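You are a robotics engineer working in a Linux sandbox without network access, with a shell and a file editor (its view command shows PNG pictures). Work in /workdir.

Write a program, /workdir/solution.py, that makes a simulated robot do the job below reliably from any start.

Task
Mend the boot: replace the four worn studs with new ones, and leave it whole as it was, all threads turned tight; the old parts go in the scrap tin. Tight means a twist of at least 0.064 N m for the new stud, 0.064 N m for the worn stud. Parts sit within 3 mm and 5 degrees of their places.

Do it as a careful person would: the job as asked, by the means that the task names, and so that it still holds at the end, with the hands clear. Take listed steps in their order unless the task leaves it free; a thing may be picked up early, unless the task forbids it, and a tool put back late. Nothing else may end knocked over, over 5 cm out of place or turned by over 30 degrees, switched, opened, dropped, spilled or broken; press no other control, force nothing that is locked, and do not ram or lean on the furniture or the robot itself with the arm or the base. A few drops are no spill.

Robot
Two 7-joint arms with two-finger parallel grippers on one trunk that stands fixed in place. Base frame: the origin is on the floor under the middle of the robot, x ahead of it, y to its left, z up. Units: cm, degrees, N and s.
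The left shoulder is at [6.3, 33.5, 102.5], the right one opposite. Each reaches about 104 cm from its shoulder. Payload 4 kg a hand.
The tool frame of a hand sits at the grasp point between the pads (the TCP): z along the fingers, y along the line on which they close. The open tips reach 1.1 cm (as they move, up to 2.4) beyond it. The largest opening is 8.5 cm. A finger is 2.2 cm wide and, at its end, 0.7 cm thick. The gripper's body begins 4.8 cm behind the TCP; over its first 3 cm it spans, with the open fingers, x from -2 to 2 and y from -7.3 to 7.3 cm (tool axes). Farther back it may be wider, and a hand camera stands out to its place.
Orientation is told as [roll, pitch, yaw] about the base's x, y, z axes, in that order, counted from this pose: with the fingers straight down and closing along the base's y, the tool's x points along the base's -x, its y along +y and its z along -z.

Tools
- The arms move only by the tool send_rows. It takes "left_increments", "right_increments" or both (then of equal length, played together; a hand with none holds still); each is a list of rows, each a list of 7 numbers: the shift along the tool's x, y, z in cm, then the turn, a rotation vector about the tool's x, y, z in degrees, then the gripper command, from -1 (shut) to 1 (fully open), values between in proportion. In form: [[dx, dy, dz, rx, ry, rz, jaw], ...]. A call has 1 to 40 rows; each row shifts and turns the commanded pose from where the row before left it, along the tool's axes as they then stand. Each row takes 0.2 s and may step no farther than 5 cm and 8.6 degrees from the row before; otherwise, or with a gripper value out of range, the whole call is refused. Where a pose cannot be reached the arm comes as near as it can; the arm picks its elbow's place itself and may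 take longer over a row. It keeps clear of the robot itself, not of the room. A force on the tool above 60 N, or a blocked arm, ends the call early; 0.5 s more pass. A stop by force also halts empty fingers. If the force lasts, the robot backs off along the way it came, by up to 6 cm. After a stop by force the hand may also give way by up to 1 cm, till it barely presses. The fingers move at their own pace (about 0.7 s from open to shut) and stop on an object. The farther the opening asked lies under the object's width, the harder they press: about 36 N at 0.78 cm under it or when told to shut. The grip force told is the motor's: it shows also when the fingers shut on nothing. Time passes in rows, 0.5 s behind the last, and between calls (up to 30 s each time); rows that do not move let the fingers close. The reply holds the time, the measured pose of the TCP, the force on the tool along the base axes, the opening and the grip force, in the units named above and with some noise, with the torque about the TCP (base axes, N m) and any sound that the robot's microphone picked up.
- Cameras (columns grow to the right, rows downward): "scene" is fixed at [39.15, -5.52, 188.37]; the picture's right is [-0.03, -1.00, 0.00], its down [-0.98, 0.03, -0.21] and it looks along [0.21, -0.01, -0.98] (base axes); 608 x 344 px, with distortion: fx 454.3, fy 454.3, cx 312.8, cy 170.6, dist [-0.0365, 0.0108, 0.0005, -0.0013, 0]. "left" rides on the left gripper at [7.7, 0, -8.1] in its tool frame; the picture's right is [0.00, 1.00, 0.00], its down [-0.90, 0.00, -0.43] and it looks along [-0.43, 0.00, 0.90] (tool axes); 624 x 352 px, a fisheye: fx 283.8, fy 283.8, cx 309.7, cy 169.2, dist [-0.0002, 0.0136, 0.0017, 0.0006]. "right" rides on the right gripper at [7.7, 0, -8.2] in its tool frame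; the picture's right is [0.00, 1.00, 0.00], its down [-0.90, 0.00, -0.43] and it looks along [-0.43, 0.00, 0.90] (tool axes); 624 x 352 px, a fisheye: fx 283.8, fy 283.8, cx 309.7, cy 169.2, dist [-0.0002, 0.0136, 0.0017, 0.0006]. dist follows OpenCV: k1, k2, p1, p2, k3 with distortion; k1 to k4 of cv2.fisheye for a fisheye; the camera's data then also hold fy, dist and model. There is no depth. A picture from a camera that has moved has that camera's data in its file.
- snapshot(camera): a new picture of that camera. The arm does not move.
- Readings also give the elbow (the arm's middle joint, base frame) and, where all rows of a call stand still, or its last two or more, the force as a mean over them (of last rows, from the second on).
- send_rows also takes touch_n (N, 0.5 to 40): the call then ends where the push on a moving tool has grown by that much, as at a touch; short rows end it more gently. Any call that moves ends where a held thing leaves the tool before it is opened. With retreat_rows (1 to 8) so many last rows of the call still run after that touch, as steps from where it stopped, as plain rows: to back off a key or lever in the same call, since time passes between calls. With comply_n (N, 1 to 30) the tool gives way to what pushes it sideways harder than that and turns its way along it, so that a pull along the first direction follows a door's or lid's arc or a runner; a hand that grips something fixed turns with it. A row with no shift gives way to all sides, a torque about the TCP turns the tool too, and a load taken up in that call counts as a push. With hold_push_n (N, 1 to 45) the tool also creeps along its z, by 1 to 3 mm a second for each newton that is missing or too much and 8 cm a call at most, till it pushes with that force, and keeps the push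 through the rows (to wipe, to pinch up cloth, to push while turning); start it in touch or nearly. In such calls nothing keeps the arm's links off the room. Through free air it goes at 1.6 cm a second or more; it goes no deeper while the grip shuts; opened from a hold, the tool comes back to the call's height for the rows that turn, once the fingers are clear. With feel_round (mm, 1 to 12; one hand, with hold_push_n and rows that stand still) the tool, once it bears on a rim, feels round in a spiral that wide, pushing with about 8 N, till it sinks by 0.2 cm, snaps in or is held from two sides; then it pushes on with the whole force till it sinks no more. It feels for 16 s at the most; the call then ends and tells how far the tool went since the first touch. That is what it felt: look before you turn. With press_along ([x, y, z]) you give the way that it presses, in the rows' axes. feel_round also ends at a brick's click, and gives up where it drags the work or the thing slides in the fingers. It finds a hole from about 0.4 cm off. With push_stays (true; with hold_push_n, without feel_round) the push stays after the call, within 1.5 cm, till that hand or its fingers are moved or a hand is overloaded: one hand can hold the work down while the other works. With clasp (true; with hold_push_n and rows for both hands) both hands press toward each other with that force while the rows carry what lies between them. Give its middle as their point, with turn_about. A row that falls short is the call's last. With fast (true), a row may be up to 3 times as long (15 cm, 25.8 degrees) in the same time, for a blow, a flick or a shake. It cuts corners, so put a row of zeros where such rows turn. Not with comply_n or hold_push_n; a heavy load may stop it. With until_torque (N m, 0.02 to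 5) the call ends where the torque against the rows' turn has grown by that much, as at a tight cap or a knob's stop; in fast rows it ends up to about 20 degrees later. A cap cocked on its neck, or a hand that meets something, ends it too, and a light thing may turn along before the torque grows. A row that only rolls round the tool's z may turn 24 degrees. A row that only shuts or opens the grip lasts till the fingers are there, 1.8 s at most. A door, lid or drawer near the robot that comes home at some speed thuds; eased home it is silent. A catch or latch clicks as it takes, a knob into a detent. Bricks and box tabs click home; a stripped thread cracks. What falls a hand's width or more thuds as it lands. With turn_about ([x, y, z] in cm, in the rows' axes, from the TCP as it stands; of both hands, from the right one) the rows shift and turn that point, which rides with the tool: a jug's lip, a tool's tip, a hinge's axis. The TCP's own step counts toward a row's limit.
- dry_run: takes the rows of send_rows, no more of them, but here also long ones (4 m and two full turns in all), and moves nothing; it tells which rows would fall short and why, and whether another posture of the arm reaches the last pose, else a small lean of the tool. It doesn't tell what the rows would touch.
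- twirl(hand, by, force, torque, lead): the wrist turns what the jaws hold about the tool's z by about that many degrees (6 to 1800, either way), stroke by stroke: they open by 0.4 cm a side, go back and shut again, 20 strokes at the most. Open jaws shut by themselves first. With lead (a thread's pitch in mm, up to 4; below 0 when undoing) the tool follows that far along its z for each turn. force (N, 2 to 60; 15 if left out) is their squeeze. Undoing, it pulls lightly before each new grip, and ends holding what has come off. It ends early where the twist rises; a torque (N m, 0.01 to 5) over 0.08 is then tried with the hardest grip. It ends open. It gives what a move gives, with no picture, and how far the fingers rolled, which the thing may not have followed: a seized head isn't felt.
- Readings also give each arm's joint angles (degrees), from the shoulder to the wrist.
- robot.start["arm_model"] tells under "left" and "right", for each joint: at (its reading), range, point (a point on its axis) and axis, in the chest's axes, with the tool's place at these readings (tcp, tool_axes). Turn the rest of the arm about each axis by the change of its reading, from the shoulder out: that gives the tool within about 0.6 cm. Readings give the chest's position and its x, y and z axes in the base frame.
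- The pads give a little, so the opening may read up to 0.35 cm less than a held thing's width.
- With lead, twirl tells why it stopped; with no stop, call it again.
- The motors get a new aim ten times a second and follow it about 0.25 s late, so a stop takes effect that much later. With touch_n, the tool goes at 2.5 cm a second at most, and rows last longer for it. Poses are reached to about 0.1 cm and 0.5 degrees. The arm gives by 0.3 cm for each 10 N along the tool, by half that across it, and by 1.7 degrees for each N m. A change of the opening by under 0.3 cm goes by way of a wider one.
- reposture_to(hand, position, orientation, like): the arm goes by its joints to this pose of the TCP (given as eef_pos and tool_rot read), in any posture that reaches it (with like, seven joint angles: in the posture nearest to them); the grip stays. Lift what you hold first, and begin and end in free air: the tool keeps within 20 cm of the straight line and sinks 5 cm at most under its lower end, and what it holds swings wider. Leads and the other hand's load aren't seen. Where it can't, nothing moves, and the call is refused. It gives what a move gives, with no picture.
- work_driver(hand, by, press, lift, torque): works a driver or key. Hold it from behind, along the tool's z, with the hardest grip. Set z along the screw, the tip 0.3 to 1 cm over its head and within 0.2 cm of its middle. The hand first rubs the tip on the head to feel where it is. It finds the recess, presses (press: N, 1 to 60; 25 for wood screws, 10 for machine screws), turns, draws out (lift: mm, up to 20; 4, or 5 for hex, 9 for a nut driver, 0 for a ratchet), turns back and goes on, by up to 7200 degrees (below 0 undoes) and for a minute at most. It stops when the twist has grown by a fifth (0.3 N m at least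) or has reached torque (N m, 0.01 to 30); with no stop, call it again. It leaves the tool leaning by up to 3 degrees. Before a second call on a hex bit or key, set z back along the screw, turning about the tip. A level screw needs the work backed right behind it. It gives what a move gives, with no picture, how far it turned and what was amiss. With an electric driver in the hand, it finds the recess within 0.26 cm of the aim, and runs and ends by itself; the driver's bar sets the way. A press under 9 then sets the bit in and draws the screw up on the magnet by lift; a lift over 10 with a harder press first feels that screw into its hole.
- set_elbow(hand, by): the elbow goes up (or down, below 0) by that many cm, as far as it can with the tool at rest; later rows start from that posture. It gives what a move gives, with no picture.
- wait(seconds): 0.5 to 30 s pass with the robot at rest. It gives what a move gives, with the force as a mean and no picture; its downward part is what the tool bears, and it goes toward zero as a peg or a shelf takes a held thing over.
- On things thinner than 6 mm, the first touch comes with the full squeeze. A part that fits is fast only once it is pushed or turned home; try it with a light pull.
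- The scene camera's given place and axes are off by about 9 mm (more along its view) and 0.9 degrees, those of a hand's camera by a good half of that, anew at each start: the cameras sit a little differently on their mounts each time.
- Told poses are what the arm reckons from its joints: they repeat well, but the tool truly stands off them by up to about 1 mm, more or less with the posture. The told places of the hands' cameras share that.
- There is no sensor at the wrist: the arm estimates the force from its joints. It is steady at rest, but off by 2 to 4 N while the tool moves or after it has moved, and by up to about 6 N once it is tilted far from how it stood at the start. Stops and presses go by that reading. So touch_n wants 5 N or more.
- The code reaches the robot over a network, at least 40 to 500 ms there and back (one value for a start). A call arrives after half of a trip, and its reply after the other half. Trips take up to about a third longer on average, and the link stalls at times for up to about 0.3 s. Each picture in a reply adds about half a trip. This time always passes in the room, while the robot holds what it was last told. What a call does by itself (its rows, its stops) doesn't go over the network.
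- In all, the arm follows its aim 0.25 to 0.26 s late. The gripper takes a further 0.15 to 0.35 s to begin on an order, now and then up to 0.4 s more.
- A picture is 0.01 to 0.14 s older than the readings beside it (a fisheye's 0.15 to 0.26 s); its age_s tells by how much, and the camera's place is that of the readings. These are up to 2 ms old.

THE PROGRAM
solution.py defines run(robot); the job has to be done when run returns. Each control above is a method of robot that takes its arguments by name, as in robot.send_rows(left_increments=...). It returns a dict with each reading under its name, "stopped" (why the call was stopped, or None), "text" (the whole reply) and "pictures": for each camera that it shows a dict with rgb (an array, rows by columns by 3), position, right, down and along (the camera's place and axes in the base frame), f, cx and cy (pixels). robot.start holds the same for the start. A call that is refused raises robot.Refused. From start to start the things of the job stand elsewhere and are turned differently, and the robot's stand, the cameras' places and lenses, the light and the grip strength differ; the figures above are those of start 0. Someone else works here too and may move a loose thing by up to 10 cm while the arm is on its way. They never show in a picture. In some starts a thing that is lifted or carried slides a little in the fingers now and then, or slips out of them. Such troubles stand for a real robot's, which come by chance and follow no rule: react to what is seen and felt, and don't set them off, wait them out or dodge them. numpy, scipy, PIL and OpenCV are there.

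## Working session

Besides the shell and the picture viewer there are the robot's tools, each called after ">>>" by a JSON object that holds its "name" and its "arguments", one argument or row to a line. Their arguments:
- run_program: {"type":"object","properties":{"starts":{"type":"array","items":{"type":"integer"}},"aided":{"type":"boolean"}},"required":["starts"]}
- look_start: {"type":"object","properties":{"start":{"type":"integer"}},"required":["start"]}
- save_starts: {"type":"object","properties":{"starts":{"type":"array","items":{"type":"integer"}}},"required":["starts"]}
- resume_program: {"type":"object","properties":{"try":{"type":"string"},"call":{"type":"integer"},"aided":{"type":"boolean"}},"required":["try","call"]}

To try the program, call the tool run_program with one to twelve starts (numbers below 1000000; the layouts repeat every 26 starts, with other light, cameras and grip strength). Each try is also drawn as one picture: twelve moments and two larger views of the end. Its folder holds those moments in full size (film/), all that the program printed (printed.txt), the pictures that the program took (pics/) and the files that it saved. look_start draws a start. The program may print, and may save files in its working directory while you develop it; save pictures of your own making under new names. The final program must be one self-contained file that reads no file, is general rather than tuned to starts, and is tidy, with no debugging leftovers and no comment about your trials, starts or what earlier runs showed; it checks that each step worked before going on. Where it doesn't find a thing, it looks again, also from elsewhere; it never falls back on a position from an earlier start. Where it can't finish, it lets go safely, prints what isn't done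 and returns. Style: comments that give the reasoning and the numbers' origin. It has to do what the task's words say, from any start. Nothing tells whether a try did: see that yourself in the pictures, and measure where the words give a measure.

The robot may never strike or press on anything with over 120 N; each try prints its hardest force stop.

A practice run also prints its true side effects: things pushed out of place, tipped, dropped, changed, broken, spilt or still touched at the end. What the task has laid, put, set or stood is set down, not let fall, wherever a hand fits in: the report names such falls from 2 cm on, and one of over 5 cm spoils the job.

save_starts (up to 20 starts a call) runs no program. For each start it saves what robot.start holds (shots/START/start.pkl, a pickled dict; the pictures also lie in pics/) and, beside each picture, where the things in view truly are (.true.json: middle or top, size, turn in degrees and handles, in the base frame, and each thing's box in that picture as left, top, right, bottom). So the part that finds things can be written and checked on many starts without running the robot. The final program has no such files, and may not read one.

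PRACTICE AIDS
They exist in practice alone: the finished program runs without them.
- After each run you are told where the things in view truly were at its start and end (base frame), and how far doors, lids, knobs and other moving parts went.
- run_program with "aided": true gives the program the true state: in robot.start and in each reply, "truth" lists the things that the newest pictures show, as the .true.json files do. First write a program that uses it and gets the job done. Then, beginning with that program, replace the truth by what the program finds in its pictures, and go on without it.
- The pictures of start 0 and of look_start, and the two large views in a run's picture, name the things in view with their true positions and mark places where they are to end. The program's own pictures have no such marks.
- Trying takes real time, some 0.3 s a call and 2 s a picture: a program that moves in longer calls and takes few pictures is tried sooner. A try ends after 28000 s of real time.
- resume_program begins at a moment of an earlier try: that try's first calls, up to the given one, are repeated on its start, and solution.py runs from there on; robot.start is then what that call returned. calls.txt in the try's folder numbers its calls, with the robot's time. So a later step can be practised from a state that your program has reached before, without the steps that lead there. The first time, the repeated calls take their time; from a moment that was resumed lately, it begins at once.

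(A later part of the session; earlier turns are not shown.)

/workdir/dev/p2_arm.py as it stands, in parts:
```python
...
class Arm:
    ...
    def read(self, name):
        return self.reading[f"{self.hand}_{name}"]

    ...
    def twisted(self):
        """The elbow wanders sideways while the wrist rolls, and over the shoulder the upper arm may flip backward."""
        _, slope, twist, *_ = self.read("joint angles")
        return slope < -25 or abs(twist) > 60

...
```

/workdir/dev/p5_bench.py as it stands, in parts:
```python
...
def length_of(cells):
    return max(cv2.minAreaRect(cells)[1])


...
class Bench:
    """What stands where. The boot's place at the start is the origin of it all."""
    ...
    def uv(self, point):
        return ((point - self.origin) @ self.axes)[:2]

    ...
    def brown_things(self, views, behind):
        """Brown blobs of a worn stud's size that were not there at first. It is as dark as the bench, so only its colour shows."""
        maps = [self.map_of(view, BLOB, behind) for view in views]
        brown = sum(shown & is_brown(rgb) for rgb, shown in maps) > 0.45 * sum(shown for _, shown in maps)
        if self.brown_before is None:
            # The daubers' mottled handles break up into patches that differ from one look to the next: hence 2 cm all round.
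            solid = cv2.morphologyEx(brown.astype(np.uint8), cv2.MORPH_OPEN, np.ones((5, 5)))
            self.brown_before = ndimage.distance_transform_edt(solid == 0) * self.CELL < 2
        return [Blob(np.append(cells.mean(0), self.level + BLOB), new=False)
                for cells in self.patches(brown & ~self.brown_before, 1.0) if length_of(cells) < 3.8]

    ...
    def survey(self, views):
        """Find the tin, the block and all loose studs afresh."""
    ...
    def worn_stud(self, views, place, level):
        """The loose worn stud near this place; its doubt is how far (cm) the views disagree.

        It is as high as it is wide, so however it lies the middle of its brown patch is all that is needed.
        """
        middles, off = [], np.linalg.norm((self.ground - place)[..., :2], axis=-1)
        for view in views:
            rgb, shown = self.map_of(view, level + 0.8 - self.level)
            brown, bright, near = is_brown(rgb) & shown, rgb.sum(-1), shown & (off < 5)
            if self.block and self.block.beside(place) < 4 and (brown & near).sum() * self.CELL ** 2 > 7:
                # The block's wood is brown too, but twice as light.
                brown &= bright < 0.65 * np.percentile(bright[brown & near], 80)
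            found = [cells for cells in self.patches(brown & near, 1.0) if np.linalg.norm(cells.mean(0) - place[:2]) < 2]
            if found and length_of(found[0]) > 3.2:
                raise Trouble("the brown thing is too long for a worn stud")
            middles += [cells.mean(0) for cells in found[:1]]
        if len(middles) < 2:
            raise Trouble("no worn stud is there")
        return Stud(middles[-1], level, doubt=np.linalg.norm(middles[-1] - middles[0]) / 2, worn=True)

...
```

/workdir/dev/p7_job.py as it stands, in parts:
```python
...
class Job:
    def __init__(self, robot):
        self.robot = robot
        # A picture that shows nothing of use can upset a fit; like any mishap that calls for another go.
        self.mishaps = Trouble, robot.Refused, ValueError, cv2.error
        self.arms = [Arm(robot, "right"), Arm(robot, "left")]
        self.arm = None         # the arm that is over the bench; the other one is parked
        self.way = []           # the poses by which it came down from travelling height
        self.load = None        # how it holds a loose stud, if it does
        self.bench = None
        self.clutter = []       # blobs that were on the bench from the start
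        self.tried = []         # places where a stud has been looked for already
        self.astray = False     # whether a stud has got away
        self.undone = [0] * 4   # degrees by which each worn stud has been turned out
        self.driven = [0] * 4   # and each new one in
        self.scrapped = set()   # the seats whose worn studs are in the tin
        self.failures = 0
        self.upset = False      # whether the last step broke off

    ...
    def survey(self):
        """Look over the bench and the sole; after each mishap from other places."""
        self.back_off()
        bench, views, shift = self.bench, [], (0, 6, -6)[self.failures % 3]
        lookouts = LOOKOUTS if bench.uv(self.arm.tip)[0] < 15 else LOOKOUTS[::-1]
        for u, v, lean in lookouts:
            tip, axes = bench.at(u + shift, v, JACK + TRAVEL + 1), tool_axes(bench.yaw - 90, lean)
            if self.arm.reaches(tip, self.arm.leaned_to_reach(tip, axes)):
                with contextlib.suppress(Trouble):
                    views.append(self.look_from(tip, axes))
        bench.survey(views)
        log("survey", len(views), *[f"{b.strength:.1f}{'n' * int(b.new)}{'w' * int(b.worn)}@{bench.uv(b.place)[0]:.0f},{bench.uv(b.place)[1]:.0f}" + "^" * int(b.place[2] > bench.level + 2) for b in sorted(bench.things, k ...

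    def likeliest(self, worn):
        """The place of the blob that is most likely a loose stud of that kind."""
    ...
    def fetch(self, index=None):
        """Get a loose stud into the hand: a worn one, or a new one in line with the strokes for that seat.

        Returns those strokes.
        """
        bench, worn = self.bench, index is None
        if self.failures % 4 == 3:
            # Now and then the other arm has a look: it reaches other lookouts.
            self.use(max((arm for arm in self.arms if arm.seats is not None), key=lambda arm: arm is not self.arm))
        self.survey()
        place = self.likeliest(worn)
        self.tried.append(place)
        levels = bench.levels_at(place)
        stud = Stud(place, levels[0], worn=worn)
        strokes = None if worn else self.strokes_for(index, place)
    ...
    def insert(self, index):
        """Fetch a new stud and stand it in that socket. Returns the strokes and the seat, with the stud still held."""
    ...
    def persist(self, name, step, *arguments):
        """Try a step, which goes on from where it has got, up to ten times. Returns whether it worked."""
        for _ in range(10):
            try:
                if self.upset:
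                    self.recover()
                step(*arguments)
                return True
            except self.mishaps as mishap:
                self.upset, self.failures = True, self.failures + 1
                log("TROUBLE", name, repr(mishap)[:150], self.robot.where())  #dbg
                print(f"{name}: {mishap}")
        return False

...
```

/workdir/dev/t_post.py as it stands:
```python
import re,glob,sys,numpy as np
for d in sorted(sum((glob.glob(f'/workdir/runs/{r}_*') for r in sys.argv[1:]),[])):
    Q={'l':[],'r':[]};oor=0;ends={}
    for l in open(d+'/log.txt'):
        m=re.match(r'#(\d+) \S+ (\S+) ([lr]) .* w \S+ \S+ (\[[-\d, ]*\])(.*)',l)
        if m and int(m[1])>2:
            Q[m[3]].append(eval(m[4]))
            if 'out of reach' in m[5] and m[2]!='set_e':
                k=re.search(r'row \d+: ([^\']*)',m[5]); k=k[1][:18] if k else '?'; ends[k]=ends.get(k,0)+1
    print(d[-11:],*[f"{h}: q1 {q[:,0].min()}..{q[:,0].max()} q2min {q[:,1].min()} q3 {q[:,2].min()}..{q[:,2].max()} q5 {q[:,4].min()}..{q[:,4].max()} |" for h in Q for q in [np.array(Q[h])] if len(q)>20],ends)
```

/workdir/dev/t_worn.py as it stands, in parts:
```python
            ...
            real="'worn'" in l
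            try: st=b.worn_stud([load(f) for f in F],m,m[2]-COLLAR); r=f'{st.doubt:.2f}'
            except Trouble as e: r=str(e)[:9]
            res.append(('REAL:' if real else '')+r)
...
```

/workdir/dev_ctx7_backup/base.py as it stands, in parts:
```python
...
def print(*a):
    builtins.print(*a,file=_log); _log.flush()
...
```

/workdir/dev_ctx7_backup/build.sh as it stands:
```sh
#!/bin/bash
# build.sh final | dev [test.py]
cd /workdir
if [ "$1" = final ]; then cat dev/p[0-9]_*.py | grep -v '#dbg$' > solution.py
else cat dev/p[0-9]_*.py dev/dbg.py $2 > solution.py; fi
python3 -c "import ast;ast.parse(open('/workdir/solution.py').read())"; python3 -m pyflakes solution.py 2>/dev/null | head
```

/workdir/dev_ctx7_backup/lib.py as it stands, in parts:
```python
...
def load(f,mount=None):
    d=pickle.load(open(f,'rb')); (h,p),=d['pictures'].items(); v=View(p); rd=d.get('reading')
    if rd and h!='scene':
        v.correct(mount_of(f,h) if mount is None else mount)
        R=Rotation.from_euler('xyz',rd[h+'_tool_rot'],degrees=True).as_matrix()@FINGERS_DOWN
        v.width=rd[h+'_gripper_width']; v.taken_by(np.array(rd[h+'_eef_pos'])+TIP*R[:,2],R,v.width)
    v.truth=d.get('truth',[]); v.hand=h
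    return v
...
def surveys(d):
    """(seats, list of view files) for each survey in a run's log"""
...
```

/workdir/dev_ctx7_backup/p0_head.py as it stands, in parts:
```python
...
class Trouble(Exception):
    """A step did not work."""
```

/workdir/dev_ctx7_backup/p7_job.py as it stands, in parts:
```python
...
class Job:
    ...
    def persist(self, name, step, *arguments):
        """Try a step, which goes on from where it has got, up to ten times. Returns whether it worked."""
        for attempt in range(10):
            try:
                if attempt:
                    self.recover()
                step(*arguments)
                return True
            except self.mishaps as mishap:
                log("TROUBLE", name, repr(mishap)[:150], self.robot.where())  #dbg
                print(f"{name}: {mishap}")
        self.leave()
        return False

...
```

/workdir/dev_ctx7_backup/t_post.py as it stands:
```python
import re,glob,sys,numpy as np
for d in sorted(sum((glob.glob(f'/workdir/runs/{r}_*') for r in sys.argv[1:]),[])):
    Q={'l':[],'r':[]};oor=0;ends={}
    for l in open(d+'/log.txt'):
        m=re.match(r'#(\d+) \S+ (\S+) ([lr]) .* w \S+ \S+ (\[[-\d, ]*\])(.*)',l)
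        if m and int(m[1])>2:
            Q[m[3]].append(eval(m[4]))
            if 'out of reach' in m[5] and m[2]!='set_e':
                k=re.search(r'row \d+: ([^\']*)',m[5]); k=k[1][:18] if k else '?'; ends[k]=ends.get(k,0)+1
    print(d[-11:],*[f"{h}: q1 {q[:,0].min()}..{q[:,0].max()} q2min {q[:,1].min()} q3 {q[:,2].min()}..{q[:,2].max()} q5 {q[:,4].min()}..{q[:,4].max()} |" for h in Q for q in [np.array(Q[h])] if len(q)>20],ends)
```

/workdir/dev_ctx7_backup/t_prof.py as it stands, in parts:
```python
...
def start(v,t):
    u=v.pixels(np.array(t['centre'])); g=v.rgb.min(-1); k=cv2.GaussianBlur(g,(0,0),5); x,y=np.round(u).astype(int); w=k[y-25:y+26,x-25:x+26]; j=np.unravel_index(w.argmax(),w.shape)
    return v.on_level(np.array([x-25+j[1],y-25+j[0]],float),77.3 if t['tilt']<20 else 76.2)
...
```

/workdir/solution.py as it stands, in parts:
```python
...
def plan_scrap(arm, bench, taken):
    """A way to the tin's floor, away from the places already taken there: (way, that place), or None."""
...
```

```bash
cd /workdir; python3 - <<'E'
s=open('dev/p5_bench.py').read()
s=s.replace("""            solid = cv2.morphologyEx(brown.astype(np.uint8), cv2.MORPH_OPEN, np.ones((5, 5)))
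            self.brown_before = ndimage.distance_transform_edt(solid == 0) * self.CELL < 2
""","""            specks = ndimage.uniform_filter(brown.astype(np.float32), 7) < 0.3
            self.brown_before = ndimage.distance_transform_edt(specks) * self.CELL < 2
""")
s=s.replace("""            if found and length_of(found[0]) > 3.2:
                raise Trouble("the brown thing is too long for a worn stud")
""","""            if found and length_of(found[0]) > 4:
                raise Trouble("the brown thing is too long for a worn stud")
            if found: self.ratios = getattr(self, 'ratios', []) + [round(float(np.median(bright[brown & (off < 1.5)]) / np.median(bright[shown])), 1)]  #dbg
""")
open('dev/p5_bench.py','w').write(s)
s=open('dev/t_worn.py').read()
s=s.replace("            try: st=","            b.ratios=[]\n            try: st=").replace("r=f'{st.doubt:.2f}'","r=f'{st.doubt:.2f}{b.ratios}'").replace("r=str(e)[:9]","r='x'")
open('dev/t_worn.py','w').write(s)
E
python3 dev/t_worn.py
```

```text
start13 []/[] []/[] [[-21, -8]]/[(-21, -7)] []/[] ['REAL:0.09[0.8, 0.8, 0.8]', 'REAL:0.08[0.8, 0.7]']
start18 []/[] []/[] [[-17, 6]]/[(-17, 6)] [[-17, 6]]/[(-17, 6)] ['REAL:0.13[0.9, 0.7, 0.7]', 'x', 'x', 'x', 'x', 'x', 'x', 'x', 'x']
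start20 []/[] []/[] []/[(9, -29)] []/[(9, -29)] ['REAL:0.09[0.6, 0.7, 0.6]', 'x']
start21 []/[] []/[] [[-8, 6]]/[(-7, 6)] [[-8, 6]]/[(-7, 6)] ['REAL:0.08[0.7, 0.7, 0.7]', 'x', '0.49[1.5, 1.1]', 'x']
start22 []/[] []/[] []/[(-18, -52)] []/[(-18, -52)] ['REAL:0.07[0.6, 0.6, 0.6]', '0.21[2.3, 1.7, 1.9]', 'x']
start24 []/[] []/[] []/[] []/[] ['REAL:0.06[0.7, 0.8, 0.6]', 'REAL:0.13[0.4, 0.5, 0.4]', 'REAL:0.06[0.6, 1.0, 0.6]', 'REAL:0.05[0.7, 1.0, 0.6]', '0.25[1.5, 1.7, 1.6]', 'REAL:0.10[0.7, 0.7, 0.7]']
start29 []/[] []/[] []/[(-81, -42)] [[42, -5]]/[(-81, -42)] ['REAL:0.07[0.6, 0.7, 0.6]', '0.13[2.2, 2.2]', 'x']
start30 []/[] []/[] []/[(-125, 67)] []/[(-125, 67)] ['REAL:0.07[0.5, 0.6, 0.5]', 'x', 'x', 'x', 'x', 'x', 'x', 'x', 'x', 'x']
_start5 []/[] []/[] [[-6, 6]]/[(-6, 6)] [[-5, 6]]/[(-6, 6)] ['REAL:0.16[0.4, 0.6, 0.5]', 'x', 'x', 'x', 'x', 'x', 'x', 'x']
start59 []/[] []/[] [[-12, 6]]/[(-11, 6)] [[-12, 6]]/[(-11, 6)] ['REAL:0.13[0.4, 0.6, 0.4]', 'x']
start63 []/[] []/[] []/[(-18, -47)] []/[(-18, -47)] ['REAL:0.17[0.5, 0.6, 0.5]', 'x', 'x', 'x', 'x']
_start8 []/[] []/[] []/[(-24, -22)] []/[(-24, -22)] ['REAL:0.11[0.7, 0.6, 0.5]', 'x', 'x', 'x', 'x', 'x', 'x', '0.52[1.4, 0.6]', 'x']
```

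```bash
cd /workdir; python3 - <<'E'
s=open('dev/p5_bench.py').read()
a=s.index('            if found and length_of(found[0]) > 4:'); b=s.index('            middles += [cells.mean(0) for cells in found[:1]]')
s=s[:a]+'''            # A worn stud is no lighter than the bench; the daubers' wood is half as light again, or more.
            if found and (length_of(found[0]) > 4 or np.median(bright[brown & (off < 2.5)]) > 1.3 * np.median(bright[shown])):
                raise Trouble("the brown thing is too long or too light for a worn stud")
'''+s[b:]
open('dev/p5_bench.py','w').write(s)
s=open('dev/p7_job.py').read()
s=s.replace("        self.failures = 0\n","        self.attempt = 0        # how often the step in hand has failed\n")
s=s.replace("self.failures % 3","self.attempt % 3").replace("self.failures % 4","self.attempt % 4")
s=s.replace("        for _ in range(10):\n            try:\n                if self.upset:","        for attempt in range(10):\n            self.attempt = attempt\n            try:\n                if self.upset:")
s=s.replace("self.upset, self.failures = True, self.failures + 1","self.upset = True")
open('dev/p7_job.py','w').write(s)
E
python3 dev/t_worn.py | sed 's/.*\] \(\[.REAL\)/\1/' | cut -c1-150; grep -n failures dev/p*.py; dev/build.sh dev; python3 -m pyflakes solution.py; python3 - <<'E'
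import sys; sys.path.insert(0,'/workdir')
exec(open('/workdir/dev/lib.py').read())
d='/workdir/runs/015_start43'; S=surveys(d); b=Bench(S[0][0]); b.survey([load(f) for f in S[0][1]])
import pickle
class R: start=pickle.load(open(d+'/start.pkl','rb')); Refused=KeyError
j=Job(R); j.bench=b; print(b.uv(j.likeliest(False))); a=j.arms[0]; a.seats=S[0][0]; print(a.twisted())
t=time.time(); p=plan_scrap(a,b,[]); print(len(p[0]),time.time()-t); p=plan_scrap(a,b,[np.array([p[1][:2]],np.float32)]); print(b.uv(p[1]))
E
```

```text
['REAL:0.09[]', 'REAL:0.08[]']
['REAL:0.13[]', 'x', 'x', 'x', 'x', 'x', 'x', 'x', 'x']
['REAL:0.09[]', 'x']
['REAL:0.08[]', 'x', 'x', 'x']
['REAL:0.07[]', 'x', 'x']
['REAL:0.06[]', 'REAL:0.13[]', 'REAL:0.06[]', 'REAL:0.05[]', 'x', 'REAL:0.10[]']
['REAL:0.07[]', 'x', 'x']
['REAL:0.07[]', 'x', 'x', 'x', 'x', 'x', 'x', 'x', 'x', 'x']
['REAL:0.16[]', 'x', 'x', 'x', 'x', 'x', 'x', 'x']
['REAL:0.13[]', 'x']
['REAL:0.17[]', 'x', 'x', 'x', 'x']
['REAL:0.11[]', 'x', 'x', 'x', 'x', 'x', 'x', 'x', 'x']
[13.2  7.5]
False
15 0.15913057327270508
[-31.53   -0.642]
python3.13: No module named pyflakes
```

>>> {"name": "run_program", "arguments": {
  "starts": [100,101,102,103,104,105,106,107,108,109,110,111]
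}}

```text
start 100: the program ran to its end; ended at 1781 s after 709 calls; force stops 0; side effects: none; picture: runs/017_start100/film.png
truly, at the start (base frame, cm): new stud middle [51.4, -17.6, 76.3], turned -18.0 degrees; new stud middle [58.7, -44.6, 76.3], turned -103.0 degrees; new stud middle [53.0, -29.3, 76.3], turned -149.0 degrees; new stud middle [73.5, -16.1, 76.3], turned -88.0 degrees; new stud middle [60.0, 0.0, 91.4], turned -90.0 degrees; new stud middle [64.0, 0.0, 91.4], turned -90.0 degrees; worn stud middle [59.2, -13.1, 91.0], turned -90.0 degrees; worn stud middle [64.8, -13.1, 91.0], turned -90.0 degrees; worn stud middle [59.3, -18.7, 91.0], turned -90.0 degrees; worn stud middle [64.3, -18.7, 91.0], turned -90.0 degrees; scrap tin top [57.9, 13.6, 75.4], turned -95.0 degrees; rugby boot middle [61.9, -10.8, 85.9], turned -90.0 degrees; stud block middle [60.5, -35.0, 75.9], turned -90.0 degrees; scrap tin middle [57.9, 13.6, 76.4], turned -95.0 degrees
truly, at the end (base frame, cm): new stud middle [59.1, -18.6, 91.5], turned 16.0 degrees; new stud middle [64.1, -18.8, 91.5], turned 124.0 degrees; new stud middle [59.1, -13.0, 91.5], turned 84.0 degrees; new stud middle [64.7, -13.2, 91.4], turned 106.0 degrees; new stud middle [60.2, 0.0, 91.4], turned -91.0 degrees; new stud middle [64.2, -0.1, 91.4], turned -91.0 degrees; worn stud middle [57.9, 13.5, 76.2], turned 165.0 degrees; worn stud middle [55.2, 11.7, 76.2], turned 169.0 degrees; worn stud middle [55.5, 16.2, 76.2], turned 172.0 degrees; worn stud middle [60.6, 15.8, 76.2], turned 165.0 degrees; scrap tin top [57.9, 13.6, 75.4], turned -95.0 degrees
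Done: four new studs are tight, four worn ones in the tin.

start 101: the program ran to its end; ended at 1905 s after 755 calls; force stops 0; side effects: none; picture: runs/017_start101/film.png
truly, at the start (base frame, cm): new stud middle [62.0, -22.5, 76.3], turned -15.0 degrees; new stud middle [52.2, -10.1, 76.3], turned -84.0 degrees; new stud middle [72.7, -12.1, 76.3], turned -122.0 degrees; new stud middle [60.0, 20.0, 91.4], turned -90.0 degrees; new stud middle [64.0, 20.0, 91.4], turned -90.0 degrees; worn stud middle [59.2, 6.9, 91.0], turned -90.0 degrees; worn stud middle [64.8, 6.9, 91.0], turned -90.0 degrees; worn stud middle [59.3, 1.3, 91.0], turned -90.0 degrees; worn stud middle [64.3, 1.3, 91.0], turned -90.0 degrees; scrap tin top [57.9, 32.6, 75.4], turned -88.0 degrees; rugby boot middle [61.9, 9.2, 85.9], turned -90.0 degrees; stud block middle [60.5, -15.0, 75.9], turned -90.0 degrees; iron boot jack middle [62.0, 11.0, 82.0], turned -90.0 degrees; scrap tin middle [57.9, 32.6, 76.4], turned -88.0 degrees
truly, at the end (base frame, cm): new stud middle [59.3, 1.4, 91.5], turned 134.0 degrees; new stud middle [59.3, 7.0, 91.5], turned 131.0 degrees; new stud middle [64.9, 6.9, 91.4], turned -179.0 degrees; new stud middle [64.3, 1.3, 91.5], turned 53.0 degrees; new stud middle [60.4, 20.1, 91.4], turned -91.0 degrees; new stud middle [64.4, 20.0, 91.4], turned -91.0 degrees; worn stud middle [55.5, 32.6, 76.2], turned 167.0 degrees; worn stud middle [60.4, 35.3, 76.2], turned 170.0 degrees; worn stud middle [58.1, 30.2, 76.2], turned 139.0 degrees; worn stud middle [57.8, 35.2, 76.2], turned 169.0 degrees; scrap tin top [57.9, 32.6, 75.4], turned -88.0 degrees
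Fitting the far toe stud: there is no stud between the fingers
Done: four new studs are tight, four worn ones in the tin.

start 102: the program ran to its end; ended at 1645 s after 736 calls; force stops 0; side effects: none; picture: runs/017_start102/film.png
truly, at the start (base frame, cm): new stud middle [65.9, 45.1, 76.3], turned 14.0 degrees; new stud middle [68.5, 33.9, 76.3], turned -61.0 degrees; new stud middle [74.6, 17.5, 76.3], turned 75.0 degrees; new stud middle [80.0, 21.0, 76.3], turned 100.0 degrees; new stud middle [42.4, 49.5, 91.4], turned -45.0 degrees; new stud middle [45.2, 52.3, 91.4], turned -45.0 degrees; worn stud middle [51.1, 39.7, 91.0], turned -45.0 degrees; worn stud middle [55.1, 43.6, 91.0], turned -45.0 degrees; worn stud middle [55.1, 35.8, 91.0], turned -45.0 degrees; worn stud middle [58.7, 39.3, 91.0], turned -45.0 degrees; scrap tin top [31.3, 57.6, 75.4], turned -47.0 degrees; rugby boot middle [51.4, 43.3, 85.9], turned -45.0 degrees; iron boot jack middle [50.2, 44.5, 82.0], turned -45.0 degrees; scrap tin middle [31.3, 57.6, 76.4], turned -47.0 degrees; canvas white lid middle [59.4, 60.8, 76.4], turned -60.0 degrees; canvas white tin middle [59.4, 60.8, 75.8], turned -60.0 degrees
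truly, at the end (base frame, cm): new stud middle [55.0, 43.8, 91.4], turned -165.0 degrees; new stud middle [51.0, 39.9, 91.5], turned 23.0 degrees; new stud middle [58.5, 39.4, 91.5], turned -52.0 degrees; new stud middle [54.9, 35.9, 91.5], turned 73.0 degrees; new stud middle [42.5, 49.9, 91.4], turned -46.0 degrees; new stud middle [45.4, 52.7, 91.4], turned -46.0 degrees; worn stud middle [29.4, 56.0, 76.2], turned -124.0 degrees; worn stud middle [33.1, 59.5, 76.2], turned -137.0 degrees; worn stud middle [29.5, 59.6, 76.2], turned -121.0 degrees; worn stud middle [33.5, 55.9, 76.2], turned -144.0 degrees; scrap tin top [31.3, 57.6, 75.4], turned -47.0 degrees; scrap tin middle [31.3, 57.6, 76.4], turned -47.0 degrees
Fitting the near middle stud: there is no stud between the fingers
Done: four new studs are tight, four worn ones in the tin.

start 103: the program ran to its end; ended at 1497 s after 645 calls; force stops 0; side effects: none; picture: runs/017_start103/film.png
truly, at the start (base frame, cm): new stud middle [69.2, -8.1, 76.3], turned -112.0 degrees; new stud middle [66.0, -23.5, 76.3], turned -65.0 degrees; new stud middle [47.5, 10.9, 76.3], turned -60.0 degrees; new stud middle [44.9, -25.3, 76.3], turned -145.0 degrees; new stud middle [55.0, 15.0, 91.4], turned -90.0 degrees; new stud middle [59.0, 15.0, 91.4], turned -90.0 degrees; worn stud middle [54.2, 1.9, 91.0], turned -90.0 degrees; worn stud middle [59.8, 1.9, 91.0], turned -90.0 degrees; worn stud middle [54.3, -3.7, 91.0], turned -90.0 degrees; worn stud middle [59.3, -3.7, 91.0], turned -90.0 degrees; scrap tin top [52.4, 28.4, 75.4], turned -81.0 degrees; rugby boot middle [56.9, 4.2, 85.9], turned -90.0 degrees; iron boot jack middle [57.0, 6.0, 82.0], turned -90.0 degrees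; scrap tin middle [52.4, 28.4, 76.4], turned -81.0 degrees
truly, at the end (base frame, cm): new stud middle [59.7, 1.8, 91.4], turned 110.0 degrees; new stud middle [54.1, 1.9, 91.4], turned 166.0 degrees; new stud middle [54.1, -3.7, 91.5], turned -107.0 degrees; new stud middle [59.1, -3.8, 91.5], turned 82.0 degrees; new stud middle [55.2, 15.0, 91.4], turned -91.0 degrees; new stud middle [59.2, 14.9, 91.4], turned -91.0 degrees; worn stud middle [50.1, 28.0, 76.2], turned 171.0 degrees; worn stud middle [55.1, 29.3, 76.2], turned 167.0 degrees; worn stud middle [52.2, 30.9, 76.2], turned -170.0 degrees; worn stud middle [53.0, 25.9, 76.2], turned 160.0 degrees; scrap tin top [52.4, 28.4, 75.4], turned -81.0 degrees
Done: four new studs are tight, four worn ones in the tin.

start 104: the program ran to its end; ended at 1818 s after 665 calls; force stops 0; side effects: none; picture: runs/017_start104/film.png
truly, at the start (base frame, cm): new stud middle [56.2, -29.8, 76.3], turned 22.0 degrees; new stud middle [72.4, -4.1, 76.3], turned 47.0 degrees; new stud middle [68.7, -19.5, 76.3], turned -29.0 degrees; new stud middle [49.2, -19.3, 76.3], turned -147.0 degrees; new stud middle [60.0, 15.0, 91.4], turned -90.0 degrees; new stud middle [64.0, 15.0, 91.4], turned -90.0 degrees; worn stud middle [59.2, 1.9, 91.0], turned -90.0 degrees; worn stud middle [64.8, 1.9, 91.0], turned -90.0 degrees; worn stud middle [59.3, -3.7, 91.0], turned -90.0 degrees; worn stud middle [64.3, -3.7, 91.0], turned -90.0 degrees; scrap tin top [60.7, 28.2, 75.4], turned -96.0 degrees; rugby boot middle [61.9, 4.2, 85.9], turned -90.0 degrees; stud block middle [60.5, -20.0, 75.9], turned -90.0 degrees
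truly, at the end (base frame, cm): new stud middle [59.1, -3.7, 91.5], turned -100.0 degrees; new stud middle [59.1, 1.9, 91.4], turned 115.0 degrees; new stud middle [64.7, 1.8, 91.4], turned -151.0 degrees; new stud middle [64.1, -3.8, 91.5], turned 83.0 degrees; new stud middle [60.1, 15.0, 91.4], turned -91.0 degrees; new stud middle [64.1, 14.9, 91.4], turned -91.0 degrees; worn stud middle [58.2, 28.5, 76.2], turned 161.0 degrees; worn stud middle [61.1, 30.6, 76.2], turned 165.0 degrees
Done: four new studs are tight, four worn ones in the tin.

start 105: the program ran to its end; ended at 1681 s after 627 calls; force stops 0; side effects: none; picture: runs/017_start105/film.png
truly, at the start (base frame, cm): new stud middle [73.0, -35.2, 76.3], turned 2.0 degrees; new stud middle [62.1, -37.0, 76.3], turned 100.0 degrees; new stud middle [54.1, -25.6, 76.3], turned -85.0 degrees; new stud middle [70.8, -20.7, 76.3], turned 120.0 degrees; new stud middle [65.0, 5.0, 91.4], turned -90.0 degrees; new stud middle [69.0, 5.0, 91.4], turned -90.0 degrees; worn stud middle [64.2, -8.1, 91.0], turned -90.0 degrees; worn stud middle [69.8, -8.1, 91.0], turned -90.0 degrees; worn stud middle [64.3, -13.7, 91.0], turned -90.0 degrees; worn stud middle [69.3, -13.7, 91.0], turned -90.0 degrees; scrap tin top [63.6, 18.2, 75.4], turned -84.0 degrees; rugby boot middle [66.9, -5.8, 85.9], turned -90.0 degrees; stud block middle [65.5, -30.0, 75.9], turned -90.0 degrees
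truly, at the end (base frame, cm): new stud middle [69.9, -8.1, 91.4], turned -177.0 degrees; new stud middle [64.3, -13.6, 91.5], turned 64.0 degrees; new stud middle [69.3, -13.7, 91.5], turned 46.0 degrees; new stud middle [64.3, -8.0, 91.5], turned -58.0 degrees; new stud middle [65.3, 5.1, 91.4], turned -91.0 degrees; new stud middle [69.3, 5.0, 91.4], turned -91.0 degrees; worn stud middle [61.4, 18.0, 76.2], turned 166.0 degrees; worn stud middle [63.2, 20.5, 76.2], turned 165.0 degrees; worn stud middle [66.0, 18.5, 76.2], turned 143.0 degrees; worn stud middle [63.7, 15.7, 76.2], turned 118.0 degrees; scrap tin top [63.6, 18.2, 75.4], turned -84.0 degrees
Done: four new studs are tight, four worn ones in the tin.

start 106: the program ran to its end; ended at 1766 s after 734 calls; force stops 0; side effects: none; picture: runs/017_start106/film.png
truly, at the start (base frame, cm): new stud middle [58.9, -15.3, 76.3], turned -168.0 degrees; new stud middle [56.9, -33.9, 76.3], turned 76.0 degrees; new stud middle [53.6, -24.3, 76.3], turned 104.0 degrees; new stud middle [72.1, -18.1, 76.3], turned -59.0 degrees; new stud middle [65.0, 10.0, 91.4], turned -90.0 degrees; new stud middle [69.0, 10.0, 91.4], turned -90.0 degrees; worn stud middle [64.2, -3.1, 91.0], turned -90.0 degrees; worn stud middle [69.8, -3.1, 91.0], turned -90.0 degrees; worn stud middle [64.3, -8.7, 91.0], turned -90.0 degrees; worn stud middle [69.3, -8.7, 91.0], turned -90.0 degrees; scrap tin top [67.7, 23.0, 75.4], turned -91.0 degrees; rugby boot middle [66.9, -0.8, 85.9], turned -90.0 degrees
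truly, at the end (base frame, cm): new stud middle [64.0, -3.0, 91.5], turned -9.0 degrees; new stud middle [64.0, -8.6, 91.5], turned -94.0 degrees; new stud middle [69.0, -8.7, 91.5], turned -45.0 degrees; new stud middle [69.6, -3.1, 91.4], turned -63.0 degrees; new stud middle [65.0, 10.1, 91.4], turned -91.0 degrees; new stud middle [69.0, 10.0, 91.4], turned -91.0 degrees; worn stud middle [70.4, 22.9, 76.2], turned 159.0 degrees; worn stud middle [67.5, 25.1, 76.2], turned -95.0 degrees; worn stud middle [63.9, 20.8, 76.3], turned 79.0 degrees; worn stud middle [64.8, 23.0, 76.2], turned 138.0 degrees; scrap tin top [67.7, 23.0, 75.4], turned -91.0 degrees
Done: four new studs are tight, four worn ones in the tin.

start 107: the program ran to its end; ended at 1530 s after 649 calls; force stops 0; side effects: none; picture: runs/017_start107/film.png
truly, at the start (base frame, cm): new stud middle [61.0, -46.9, 76.3], turned -86.0 degrees; new stud middle [77.7, -18.1, 76.3], turned 47.0 degrees; new stud middle [77.7, -35.3, 76.3], turned 62.0 degrees; new stud middle [74.7, -26.6, 76.3], turned 111.0 degrees; new stud middle [65.0, 0.0, 91.4], turned -90.0 degrees; new stud middle [69.0, 0.0, 91.4], turned -90.0 degrees; worn stud middle [64.2, -13.1, 91.0], turned -90.0 degrees; worn stud middle [69.8, -13.1, 91.0], turned -90.0 degrees; worn stud middle [64.3, -18.7, 91.0], turned -90.0 degrees; worn stud middle [69.3, -18.7, 91.0], turned -90.0 degrees; scrap tin top [64.8, 14.3, 75.4], turned -90.0 degrees; rugby boot middle [66.9, -10.8, 85.9], turned -90.0 degrees
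truly, at the end (base frame, cm): new stud middle [69.1, -18.8, 91.5], turned 153.0 degrees; new stud middle [69.7, -13.2, 91.4], turned 133.0 degrees; new stud middle [64.1, -18.7, 91.5], turned 68.0 degrees; new stud middle [64.1, -13.1, 91.4], turned -39.0 degrees; new stud middle [65.2, 0.0, 91.4], turned -91.0 degrees; new stud middle [69.2, -0.1, 91.4], turned -91.0 degrees; worn stud middle [64.8, 14.3, 76.2], turned 162.0 degrees; worn stud middle [62.3, 11.7, 76.2], turned -173.0 degrees; worn stud middle [62.4, 16.7, 76.2], turned 169.0 degrees; worn stud middle [66.9, 16.4, 76.2], turned 164.0 degrees; scrap tin top [64.8, 14.3, 75.4], turned -90.0 degrees
Done: four new studs are tight, four worn ones in the tin.

start 108: the program ran to its end; ended at 1526 s after 613 calls; force stops 0; side effects: none; picture: runs/017_start108/film.png
truly, at the start (base frame, cm): new stud middle [54.9, -7.0, 76.3], turned -117.0 degrees; new stud middle [56.3, -37.0, 76.3], turned 41.0 degrees; new stud middle [57.1, -32.6, 76.3], turned 110.0 degrees; new stud middle [75.6, -38.6, 76.3], turned 61.0 degrees; new stud middle [65.0, 0.0, 91.4], turned -90.0 degrees; new stud middle [69.0, 0.0, 91.4], turned -90.0 degrees; worn stud middle [64.2, -13.1, 91.0], turned -90.0 degrees; worn stud middle [69.8, -13.1, 91.0], turned -90.0 degrees; worn stud middle [64.3, -18.7, 91.0], turned -90.0 degrees; worn stud middle [69.3, -18.7, 91.0], turned -90.0 degrees; scrap tin top [67.3, 14.2, 75.4], turned -90.0 degrees; rugby boot middle [66.9, -10.8, 85.9], turned -90.0 degrees; scrap tin middle [67.3, 14.2, 76.4], turned -90.0 degrees; iron boot jack middle [67.0, -9.0, 82.0], turned -90.0 degrees
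truly, at the end (base frame, cm): new stud middle [69.9, -13.0, 91.4], turned -26.0 degrees; new stud middle [69.2, -18.6, 91.5], turned -89.0 degrees; new stud middle [64.2, -18.5, 91.5], turned -49.0 degrees; new stud middle [64.3, -12.9, 91.5], turned -101.0 degrees; new stud middle [65.4, 0.2, 91.4], turned -92.0 degrees; new stud middle [69.4, 0.1, 91.4], turned -92.0 degrees; worn stud middle [67.3, 13.9, 76.2], turned 156.0 degrees; worn stud middle [65.1, 11.8, 76.2], turned -163.0 degrees; worn stud middle [64.8, 16.6, 76.2], turned 167.0 degrees; worn stud middle [69.8, 16.5, 76.2], turned 165.0 degrees; scrap tin top [67.3, 14.2, 75.4], turned -90.0 degrees
Done: four new studs are tight, four worn ones in the tin.

start 109: the program ran to its end; ended at 1575 s after 699 calls; force stops 0; side effects: none; picture: runs/017_start109/film.png
truly, at the start (base frame, cm): new stud middle [46.7, 14.5, 76.3], turned 131.0 degrees; new stud middle [61.0, -6.2, 76.3], turned -4.0 degrees; new stud middle [69.4, -5.1, 76.3], turned -127.0 degrees; new stud middle [53.7, -27.3, 76.3], turned 85.0 degrees; new stud middle [55.0, 20.0, 91.4], turned -90.0 degrees; new stud middle [59.0, 20.0, 91.4], turned -90.0 degrees; worn stud middle [54.2, 6.9, 91.0], turned -90.0 degrees; worn stud middle [59.8, 6.9, 91.0], turned -90.0 degrees; worn stud middle [54.3, 1.3, 91.0], turned -90.0 degrees; worn stud middle [59.3, 1.3, 91.0], turned -90.0 degrees; scrap tin top [55.0, 32.3, 75.4], turned -92.0 degrees; rugby boot middle [56.9, 9.2, 85.9], turned -90.0 degrees; stud block middle [55.5, -15.0, 75.9], turned -90.0 degrees; iron boot jack middle [57.0, 11.0, 82.0], turned -90.0 degrees; scrap tin middle [55.0, 32.3, 76.4], turned -92.0 degrees
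truly, at the end (base frame, cm): new stud middle [54.2, 6.9, 91.4], turned 36.0 degrees; new stud middle [54.1, 1.3, 91.5], turned -152.0 degrees; new stud middle [59.8, 6.7, 91.4], turned 29.0 degrees; new stud middle [59.1, 1.1, 91.5], turned -39.0 degrees; new stud middle [55.4, 19.9, 91.4], turned -92.0 degrees; new stud middle [59.4, 19.8, 91.4], turned -92.0 degrees; worn stud middle [52.7, 32.5, 76.2], turned 177.0 degrees; worn stud middle [55.4, 34.9, 76.2], turned -177.0 degrees; worn stud middle [54.8, 30.2, 76.2], turned 154.0 degrees; scrap tin top [55.0, 32.3, 75.4], turned -92.0 degrees
Done: four new studs are tight, four worn ones in the tin.

start 110: the program ran to its end; ended at 1520 s after 641 calls; force stops 0; side effects: none; picture: runs/017_start110/film.png
truly, at the start (base frame, cm): new stud middle [67.3, -36.5, 76.3], turned 48.0 degrees; new stud middle [70.3, -31.2, 76.3], turned -72.0 degrees; new stud middle [50.0, -20.1, 76.3], turned -96.0 degrees; new stud middle [73.6, -19.0, 76.3], turned 40.0 degrees; new stud middle [60.0, 10.0, 91.4], turned -90.0 degrees; new stud middle [64.0, 10.0, 91.4], turned -90.0 degrees; worn stud middle [59.2, -3.1, 91.0], turned -90.0 degrees; worn stud middle [64.8, -3.1, 91.0], turned -90.0 degrees; worn stud middle [59.3, -8.7, 91.0], turned -90.0 degrees; worn stud middle [64.3, -8.7, 91.0], turned -90.0 degrees; scrap tin top [60.5, 24.2, 75.4], turned -89.0 degrees; rugby boot middle [61.9, -0.8, 85.9], turned -90.0 degrees; scrap tin middle [60.5, 24.2, 76.4], turned -89.0 degrees; iron boot jack middle [62.0, 1.0, 82.0], turned -90.0 degrees
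truly, at the end (base frame, cm): new stud middle [59.1, -3.0, 91.5], turned -65.0 degrees; new stud middle [64.7, -3.1, 91.4], turned 165.0 degrees; new stud middle [64.1, -8.6, 91.5], turned 153.0 degrees; new stud middle [59.1, -8.6, 91.5], turned -102.0 degrees; new stud middle [60.1, 10.1, 91.4], turned -91.0 degrees; new stud middle [64.1, 10.1, 91.4], turned -91.0 degrees; worn stud middle [63.2, 24.1, 76.2], turned 164.0 degrees; worn stud middle [58.0, 24.2, 76.2], turned -64.0 degrees; worn stud middle [60.6, 26.6, 76.2], turned 166.0 degrees; worn stud middle [59.2, 22.0, 76.3], turned 86.0 degrees; scrap tin top [60.5, 24.2, 75.4], turned -89.0 degrees
Done: four new studs are tight, four worn ones in the tin.

start 111: the program ran to its end; ended at 2132 s after 904 calls; force stops 0; side effects: none; picture: runs/017_start111/film.png
truly, at the start (base frame, cm): new stud middle [61.0, 44.4, 76.3], turned 14.0 degrees; new stud middle [45.2, 27.4, 76.3], turned -143.0 degrees; new stud middle [50.8, 52.4, 76.3], turned -82.0 degrees; new stud middle [27.6, 45.8, 76.3], turned -170.0 degrees; new stud middle [28.3, 56.6, 91.4], turned -45.0 degrees; new stud middle [31.1, 59.4, 91.4], turned -45.0 degrees; worn stud middle [37.0, 46.8, 91.0], turned -45.0 degrees; worn stud middle [40.9, 50.7, 91.0], turned -45.0 degrees; worn stud middle [41.0, 42.9, 91.0], turned -45.0 degrees; worn stud middle [44.5, 46.4, 91.0], turned -45.0 degrees; scrap tin top [18.4, 65.2, 75.4], turned -49.0 degrees; rugby boot middle [37.3, 50.3, 85.9], turned -45.0 degrees; iron boot jack middle [36.0, 51.6, 82.0], turned -45.0 degrees
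truly, at the end (base frame, cm): new stud middle [36.8, 46.9, 91.5], turned -5.0 degrees; new stud middle [40.9, 50.8, 91.4], turned 104.0 degrees; new stud middle [40.7, 42.9, 91.5], turned 128.0 degrees; new stud middle [44.3, 46.3, 91.5], turned -154.0 degrees; new stud middle [28.4, 57.0, 91.4], turned -47.0 degrees; new stud middle [31.3, 59.8, 91.4], turned -47.0 degrees; worn stud middle [18.5, 65.3, 76.2], turned -121.0 degrees; worn stud middle [15.0, 65.5, 76.2], turned -115.0 degrees; worn stud middle [18.8, 68.8, 76.2], turned -123.0 degrees; worn stud middle [18.3, 61.8, 76.2], turned -151.0 degrees; scrap tin top [18.4, 65.2, 75.4], turned -49.0 degrees; rugby boot middle [37.2, 50.5, 85.9], turned -47.0 degrees; scrap tin middle [18.4, 65.2, 76.4], turned -49.0 degrees; iron boot jack middle [36.0, 51.6, 82.0], turned -45.0 degrees
Fitting the near middle stud: the left hand did not get there (stopped in row 7 (left hand): the held thing left the tool; the commanded pose is now the measured one)
Fitting the near middle stud: the left hand did not get there (stopped in row 9 (left hand): the held thing left the tool; the commanded pose is now the measured one)
Fitting the near middle stud: the left hand did not get there (stopped in row 1 (left hand): the held thing left the tool; the commanded pose is now the measured one)
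Fitting the near toe stud: the left hand did not get there (stopped in row 8 (left hand): the held thing left the tool; the commanded pose is now the measured one)
Fitting the near toe stud: there is no stud between the fingers
Fitting the near toe stud: there is no stud between the fingers
Done: four new studs are tight, four worn ones in the tin.
```

```bash
cd /workdir; cp -r dev dev_run017; grep -ho "heard: [a-z, ]*" runs/017_*/log.txt | sort | uniq -c; for d in runs/017_*; do echo -n "$(basename $d): "; grep '^twirled' $d/log.txt | sed -E 's/twirled ([0-9]+) .*(rolled|roll)[^0-9-]*(-?[0-9]+).*/\1:\3/' | cut -c1-40 | tr '\n' ' '; echo; done; grep '^twirled' runs/017_start100/log.txt | head -2 | cut -c1-250; python3 dev/t_post.py 017 | cut -c1-150; grep -c repos runs/017_*/log.txt | tr '\n' ' '
```

```text
      1 heard: thud
017_start100: 600:162 40:1 600:162 40:2 600:145 40:2 600:141 40:1 
017_start101: 600:148 40:2 600:151 40:14 600:152 40:1 600:158 40:1 
017_start102: 600:143 40:1 600:151 40:2 600:151 40:19 600:145 40:2 
017_start103: 600:141 40:1 600:144 40:2 600:139 40:1 600:158 40:1 
017_start104: 600:152 40:1 600:151 40:2 600:151 40:1 600:151 40:2 
017_start105: 600:144 40:2 600:203 40:18 600:152 40:2 600:229 40:2 
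017_start106: 600:203 40:2 40:2 600:203 40:1 600:159 40:15 
017_start107: 600:163 40:2 600:151 40:18 600:141 40:2 600:151 40:1 
017_start108: 600:152 40:1 600:151 40:2 600:151 40:11 600:158 40:11 
017_start109: 600:145 40:1 600:141 40:2 600:139 40:1 600:152 40:1 
017_start110: 600:158 40:2 600:151 40:1 600:148 40:2 600:158 40:2 
017_start111: 600:141 40:1 600:148 40:17 600:141 40:1 600:154 40:2 
twirled 600  rolled: 162.0 strokes: 3 stopped: the twist at the wrist rose to the torque asked for [] []
twirled 40  rolled: 1.0 strokes: 2 stopped: the twist at the wrist rose to the torque asked for [] []
17_start100 r: q1 -68..51 q2min -6 q3 -77..76 q5 -52..57 | {}
17_start101 l: q1 -58..64 q2min -38 q3 -66..70 q5 -52..51 | r: q1 -62..54 q2min -12 q3 -58..59 q5 -46..53 | {}
17_start102 l: q1 -60..175 q2min -65 q3 -94..142 q5 -55..79 | {'joint 1 at its end': 2}
17_start103 l: q1 -58..64 q2min -47 q3 -67..76 q5 -54..50 | r: q1 -61..61 q2min -7 q3 -67..71 q5 -49..52 | {}
17_start104 l: q1 -60..57 q2min -44 q3 -65..65 q5 -50..52 | r: q1 -60..63 q2min -23 q3 -58..68 q5 -51..46 | {}
17_start105 r: q1 -62..46 q2min -7 q3 -63..64 q5 -49..52 | {}
17_start106 l: q1 -28..37 q2min -8 q3 -45..37 q5 -25..35 | r: q1 -62..47 q2min -8 q3 -64..65 q5 -51..52 | {}
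17_start107 r: q1 -60..42 q2min -5 q3 -67..66 q5 -49..52 | {}
17_start108 r: q1 -59..42 q2min -6 q3 -65..68 q5 -50..53 | {}
17_start109 l: q1 -59..81 q2min -41 q3 -71..74 q5 -52..52 | r: q1 -61..55 q2min -7 q3 -59..58 q5 -45..48 | {}
17_start110 l: q1 -17..52 q2min -16 q3 -54..59 q5 -46..45 | r: q1 -60..54 q2min -6 q3 -69..68 q5 -51..54 | {}
17_start111 l: q1 -93..160 q2min -48 q3 -101..148 q5 -58..67 | {}
runs/017_start100/log.txt:2 runs/017_start101/log.txt:3 runs/017_start102/log.txt:6 runs/017_start103/log.txt:3 runs/017_start104/log.txt:5 runs/017_start105/log.txt:2 runs/017_start106/log.txt:2 runs/017_start107/log.txt:2 runs/017_start108/log.txt:2 runs/017_start109/log.txt:4 runs/017_start110/log.txt:2 runs/017_start111/log.txt:5 
```

```bash
cd /workdir; grep -v '^#' runs/017_start111/log.txt | grep '^seen\|^pick\|^TROUBLE\|^rested\|^placed\|^take_up\|^survey' | sed "s/Trouble(.the \(left\|right\) hand did not get there//; s/; the commanded pose is now the measured one//" | cut -c1-165 | tail -n +2
```

```text
survey 8 2.9n@16,13 2.8n@3,11 2.7n@-9,-10 2.0n@17,-11 0.6n@-20,-3 0.5n@7,-3 0.5n@-9,15 0.5n@2,-8 True True True
seen [27.657, 45.74, 75.946] 0.0 0.0 [0.09] [] 1 [(0, 0.09), (36, 0.15), (36, 0.15), (105, 0.25)]
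pick left [-8.654, -10.069] 42.0 -4 0.182 0.0 False 0.27
TROUBLE Fitting the near middle stud  (stopped in row 7 (left hand): the held thing left the tool)') ('follow<rise<back_off<come_down<set_down', 734.0, 297)
survey 8 3.0n@16,13 2.9n@3,11 2.7n@-9,-10 2.3n@17,-11 0.5n@-10,15 0.5n@2,-8 0.5n@43,-16 0.4n@-17,-8 True True True
seen [50.886, 52.418, 75.946] 0.0 0.0 [0.12] [] 2 [(0, 0.12), (36, 0.28), (36, 0.28), (105, 0.33)]
pick left [2.954, 11.131] 6.0 0 0.45 0.0 False 0.874
TROUBLE Fitting the near middle stud  (stopped in row 9 (left hand): the held thing left the tool)') ('follow<go<come_down<set_down<fetch', 801.3, 334)
TROUBLE Fitting the near middle stud  (stopped in row 1 (left hand): the held thing left the tool)') ('follow<go<come_down<set_down<put_aside', 802.4, 335)
survey 8 2.8n@16,13 2.8n@-8,-10 2.0n@17,-11 1.9n@44,-4 0.7n@-20,-3 0.5n@2,-8 0.5n@-10,15 0.5n@39,-16 True True True
seen [61.021, 44.32, 75.946] 0.0 0.0 [0.08] [] 2 [(0, 0.08), (36, 0.24), (36, 0.24), (105, 0.33)]
pick left [15.841, 12.629] 0.0 0 0.3 0.0 True 1.288
placed [-0.083, -0.029, 0.664] [0.6, 1.0, 7.4] [] []
survey 8 2.7n@-8,-10 2.0n@17,-11 1.7n@44,-4 0.7n@-20,-3 0.5n@2,-8 0.5n@-10,15 0.5n@39,-16 0.5n@16,4 True True True
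seen [45.273, 27.335, 75.946] 0.0 0.0 [0.1] [] 2 [(0, 0.1), (36, 0.26), (36, 0.33), (105, 0.38)]
pick left [16.819, -10.513] 0.0 0 0.3 0.0 True 1.456
placed [0.019, 0.023, 0.664] [-1.1, 1.2, 4.7] [] []
survey 8 2.8n@-8,-10 1.8n@44,-4 0.7n@-20,-3 0.5n@-10,15 0.5n@2,-8 0.5n@39,-16 0.5n@16,4 0.4n@12,15 True True True
seen [68.454, 12.508, 75.855] 105.0 304.633 [0.08] [] 2 [(105, 0.09), (105, 0.08), (36, 0.22), (0, 0.28)]
seen [68.461, 12.507, 75.855] 105.0 304.353 [0.11] [] 2 [(105, 0.11), (105, 0.11), (36, 0.26), (0, 0.3)]
pick left [43.674, -4.48] 105.0 0 0.45 105.0 False 2.0
rested [39.0, -3.0]
seen [66.268, 16.881, 75.855] 105.0 274.581 [0.1] [] 2 [(105, 0.1), (105, 0.1), (36, 0.19), (0, 0.3)]
pick left [39.024, -2.959] -69.0 0 0.299 -36.0 False 2.0
rested [39.0, -3.0]
seen [66.258, 16.839, 75.892] 36.0 131.39 [0.2] [] 2 [(36, 0.21), (36, 0.2), (0, 0.31), (105, 0.34)]
seen [66.068, 16.712, 75.892] 36.0 117.594 [0.2] [] 2 [(36, 0.2), (36, 0.21), (0, 0.33), (105, 0.36)]
seen [66.056, 16.687, 75.892] 36.0 116.295 [0.18] [] 2 [(36, 0.18), (0, 0.33), (36, 0.18), (105, 0.36)]
pick left [39.012, -3.246] -18.0 0 0.45 0.0 False 2.0
rested [39.0, -3.0]
seen [66.254, 16.963, 75.946] 0.0 0.0 [0.1] [] 2 [(0, 0.1), (36, 0.32), (36, 0.32), (105, 0.41)]
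pick left [38.955, -2.911] 0.0 0 0.3 0.0 True 2.0
TROUBLE Fitting the near toe stud  (stopped in row 8 (left hand): the held thing left the tool)') ('follow<rise<back_off<over_seat<find_seat', 1448.2, 616)
TROUBLE Fitting the near toe stud Trouble('there is no stud between the fingers') ('check_held<set_down<put_aside<recover<persist', 1457.2, 619)
survey 8 2.4n@-8,-10 1.7n@39,-3 0.9n@-20,-3 0.6n@7,2 0.5n@7,-2 0.5n@16,4 0.5n@2,-8 0.5n@24,-2 True True True
seen [66.135, 17.007, 75.946] 0.0 0.0 [0.09] [] 2 [(0, 0.09), (36, 0.27), (36, 0.28), (105, 0.32)]
pick left [38.84, -2.965] 0.0 0 0.3 0.0 True 2.0
TROUBLE Fitting the near toe stud Trouble('there is no stud between the fingers') ('check_held<close<pick<fetch<insert', 1516.2, 654)
survey 8 2.9n@-8,-10 2.7n@33,2 0.7n@-20,-3 0.5n@7,-3 0.5n@16,4 0.5n@-9,15 0.5n@2,-8 0.5n@39,-16 True True True
seen [65.662, 24.918, 75.855] 105.0 301.408 [0.09] [] 2 [(105, 0.09), (36, 0.22), (105, 0.1), (0, 0.29)]
seen [65.654, 24.927, 75.855] 105.0 300.848 [0.09] [] 2 [(105, 0.09), (105, 0.09), (36, 0.24), (0, 0.25)]
pick left [32.876, 2.269] -75.0 0 0.301 -36.0 False 2.0
rested [33.0, -3.0]
seen [62.317, 20.926, 75.892] 36.0 63.853 [0.22] [] 2 [(36, 0.22), (36, 0.23), (0, 0.38), (105, 0.35)]
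seen [62.343, 20.913, 75.892] 36.0 66.731 [0.22] [] 2 [(36, 0.22), (36, 0.22), (0, 0.37), (105, 0.39)]
pick left [33.397, -2.909] -18.0 0 0.45 0.0 False 2.0
rested [33.0, -3.0]
seen [62.146, 21.066, 75.946] 0.0 0.0 [0.1] [] 2 [(0, 0.1), (36, 0.34), (36, 0.35), (105, 0.41)]
pick left [33.149, -2.941] 0.0 0 0.3 0.0 True 2.0
placed [0.058, 0.046, 0.704] [1.0, -1.2, 5.3] [] []
survey 8 2.8n@-8,-10 0.7n@-20,-3 0.5n@2,-8 0.5n@-10,15 0.5n@39,-16 0.5n@16,4 0.5n@34,-16 0.4n@7,-3 True True True
seen [27.839, 45.596, 75.946] 0.0 0.0 [0.09] [] 1 [(0, 0.09), (36, 0.15), (36, 0.19), (105, 0.26)]
pick left [-8.424, -10.041] 42.0 -4 0.182 0.0 False 0.302
rested [33.0, -3.0]
seen [62.014, 21.076, 75.946] 0.0 0.0 [0.1] [] 2 [(0, 0.1), (36, 0.34), (36, 0.34), (105, 0.41)]
pick left [33.049, -3.028] 0.0 0 0.3 0.0 True 2.0
placed [0.018, -0.049, 0.674] [-0.3, -0.1, 8.0] [] []
```

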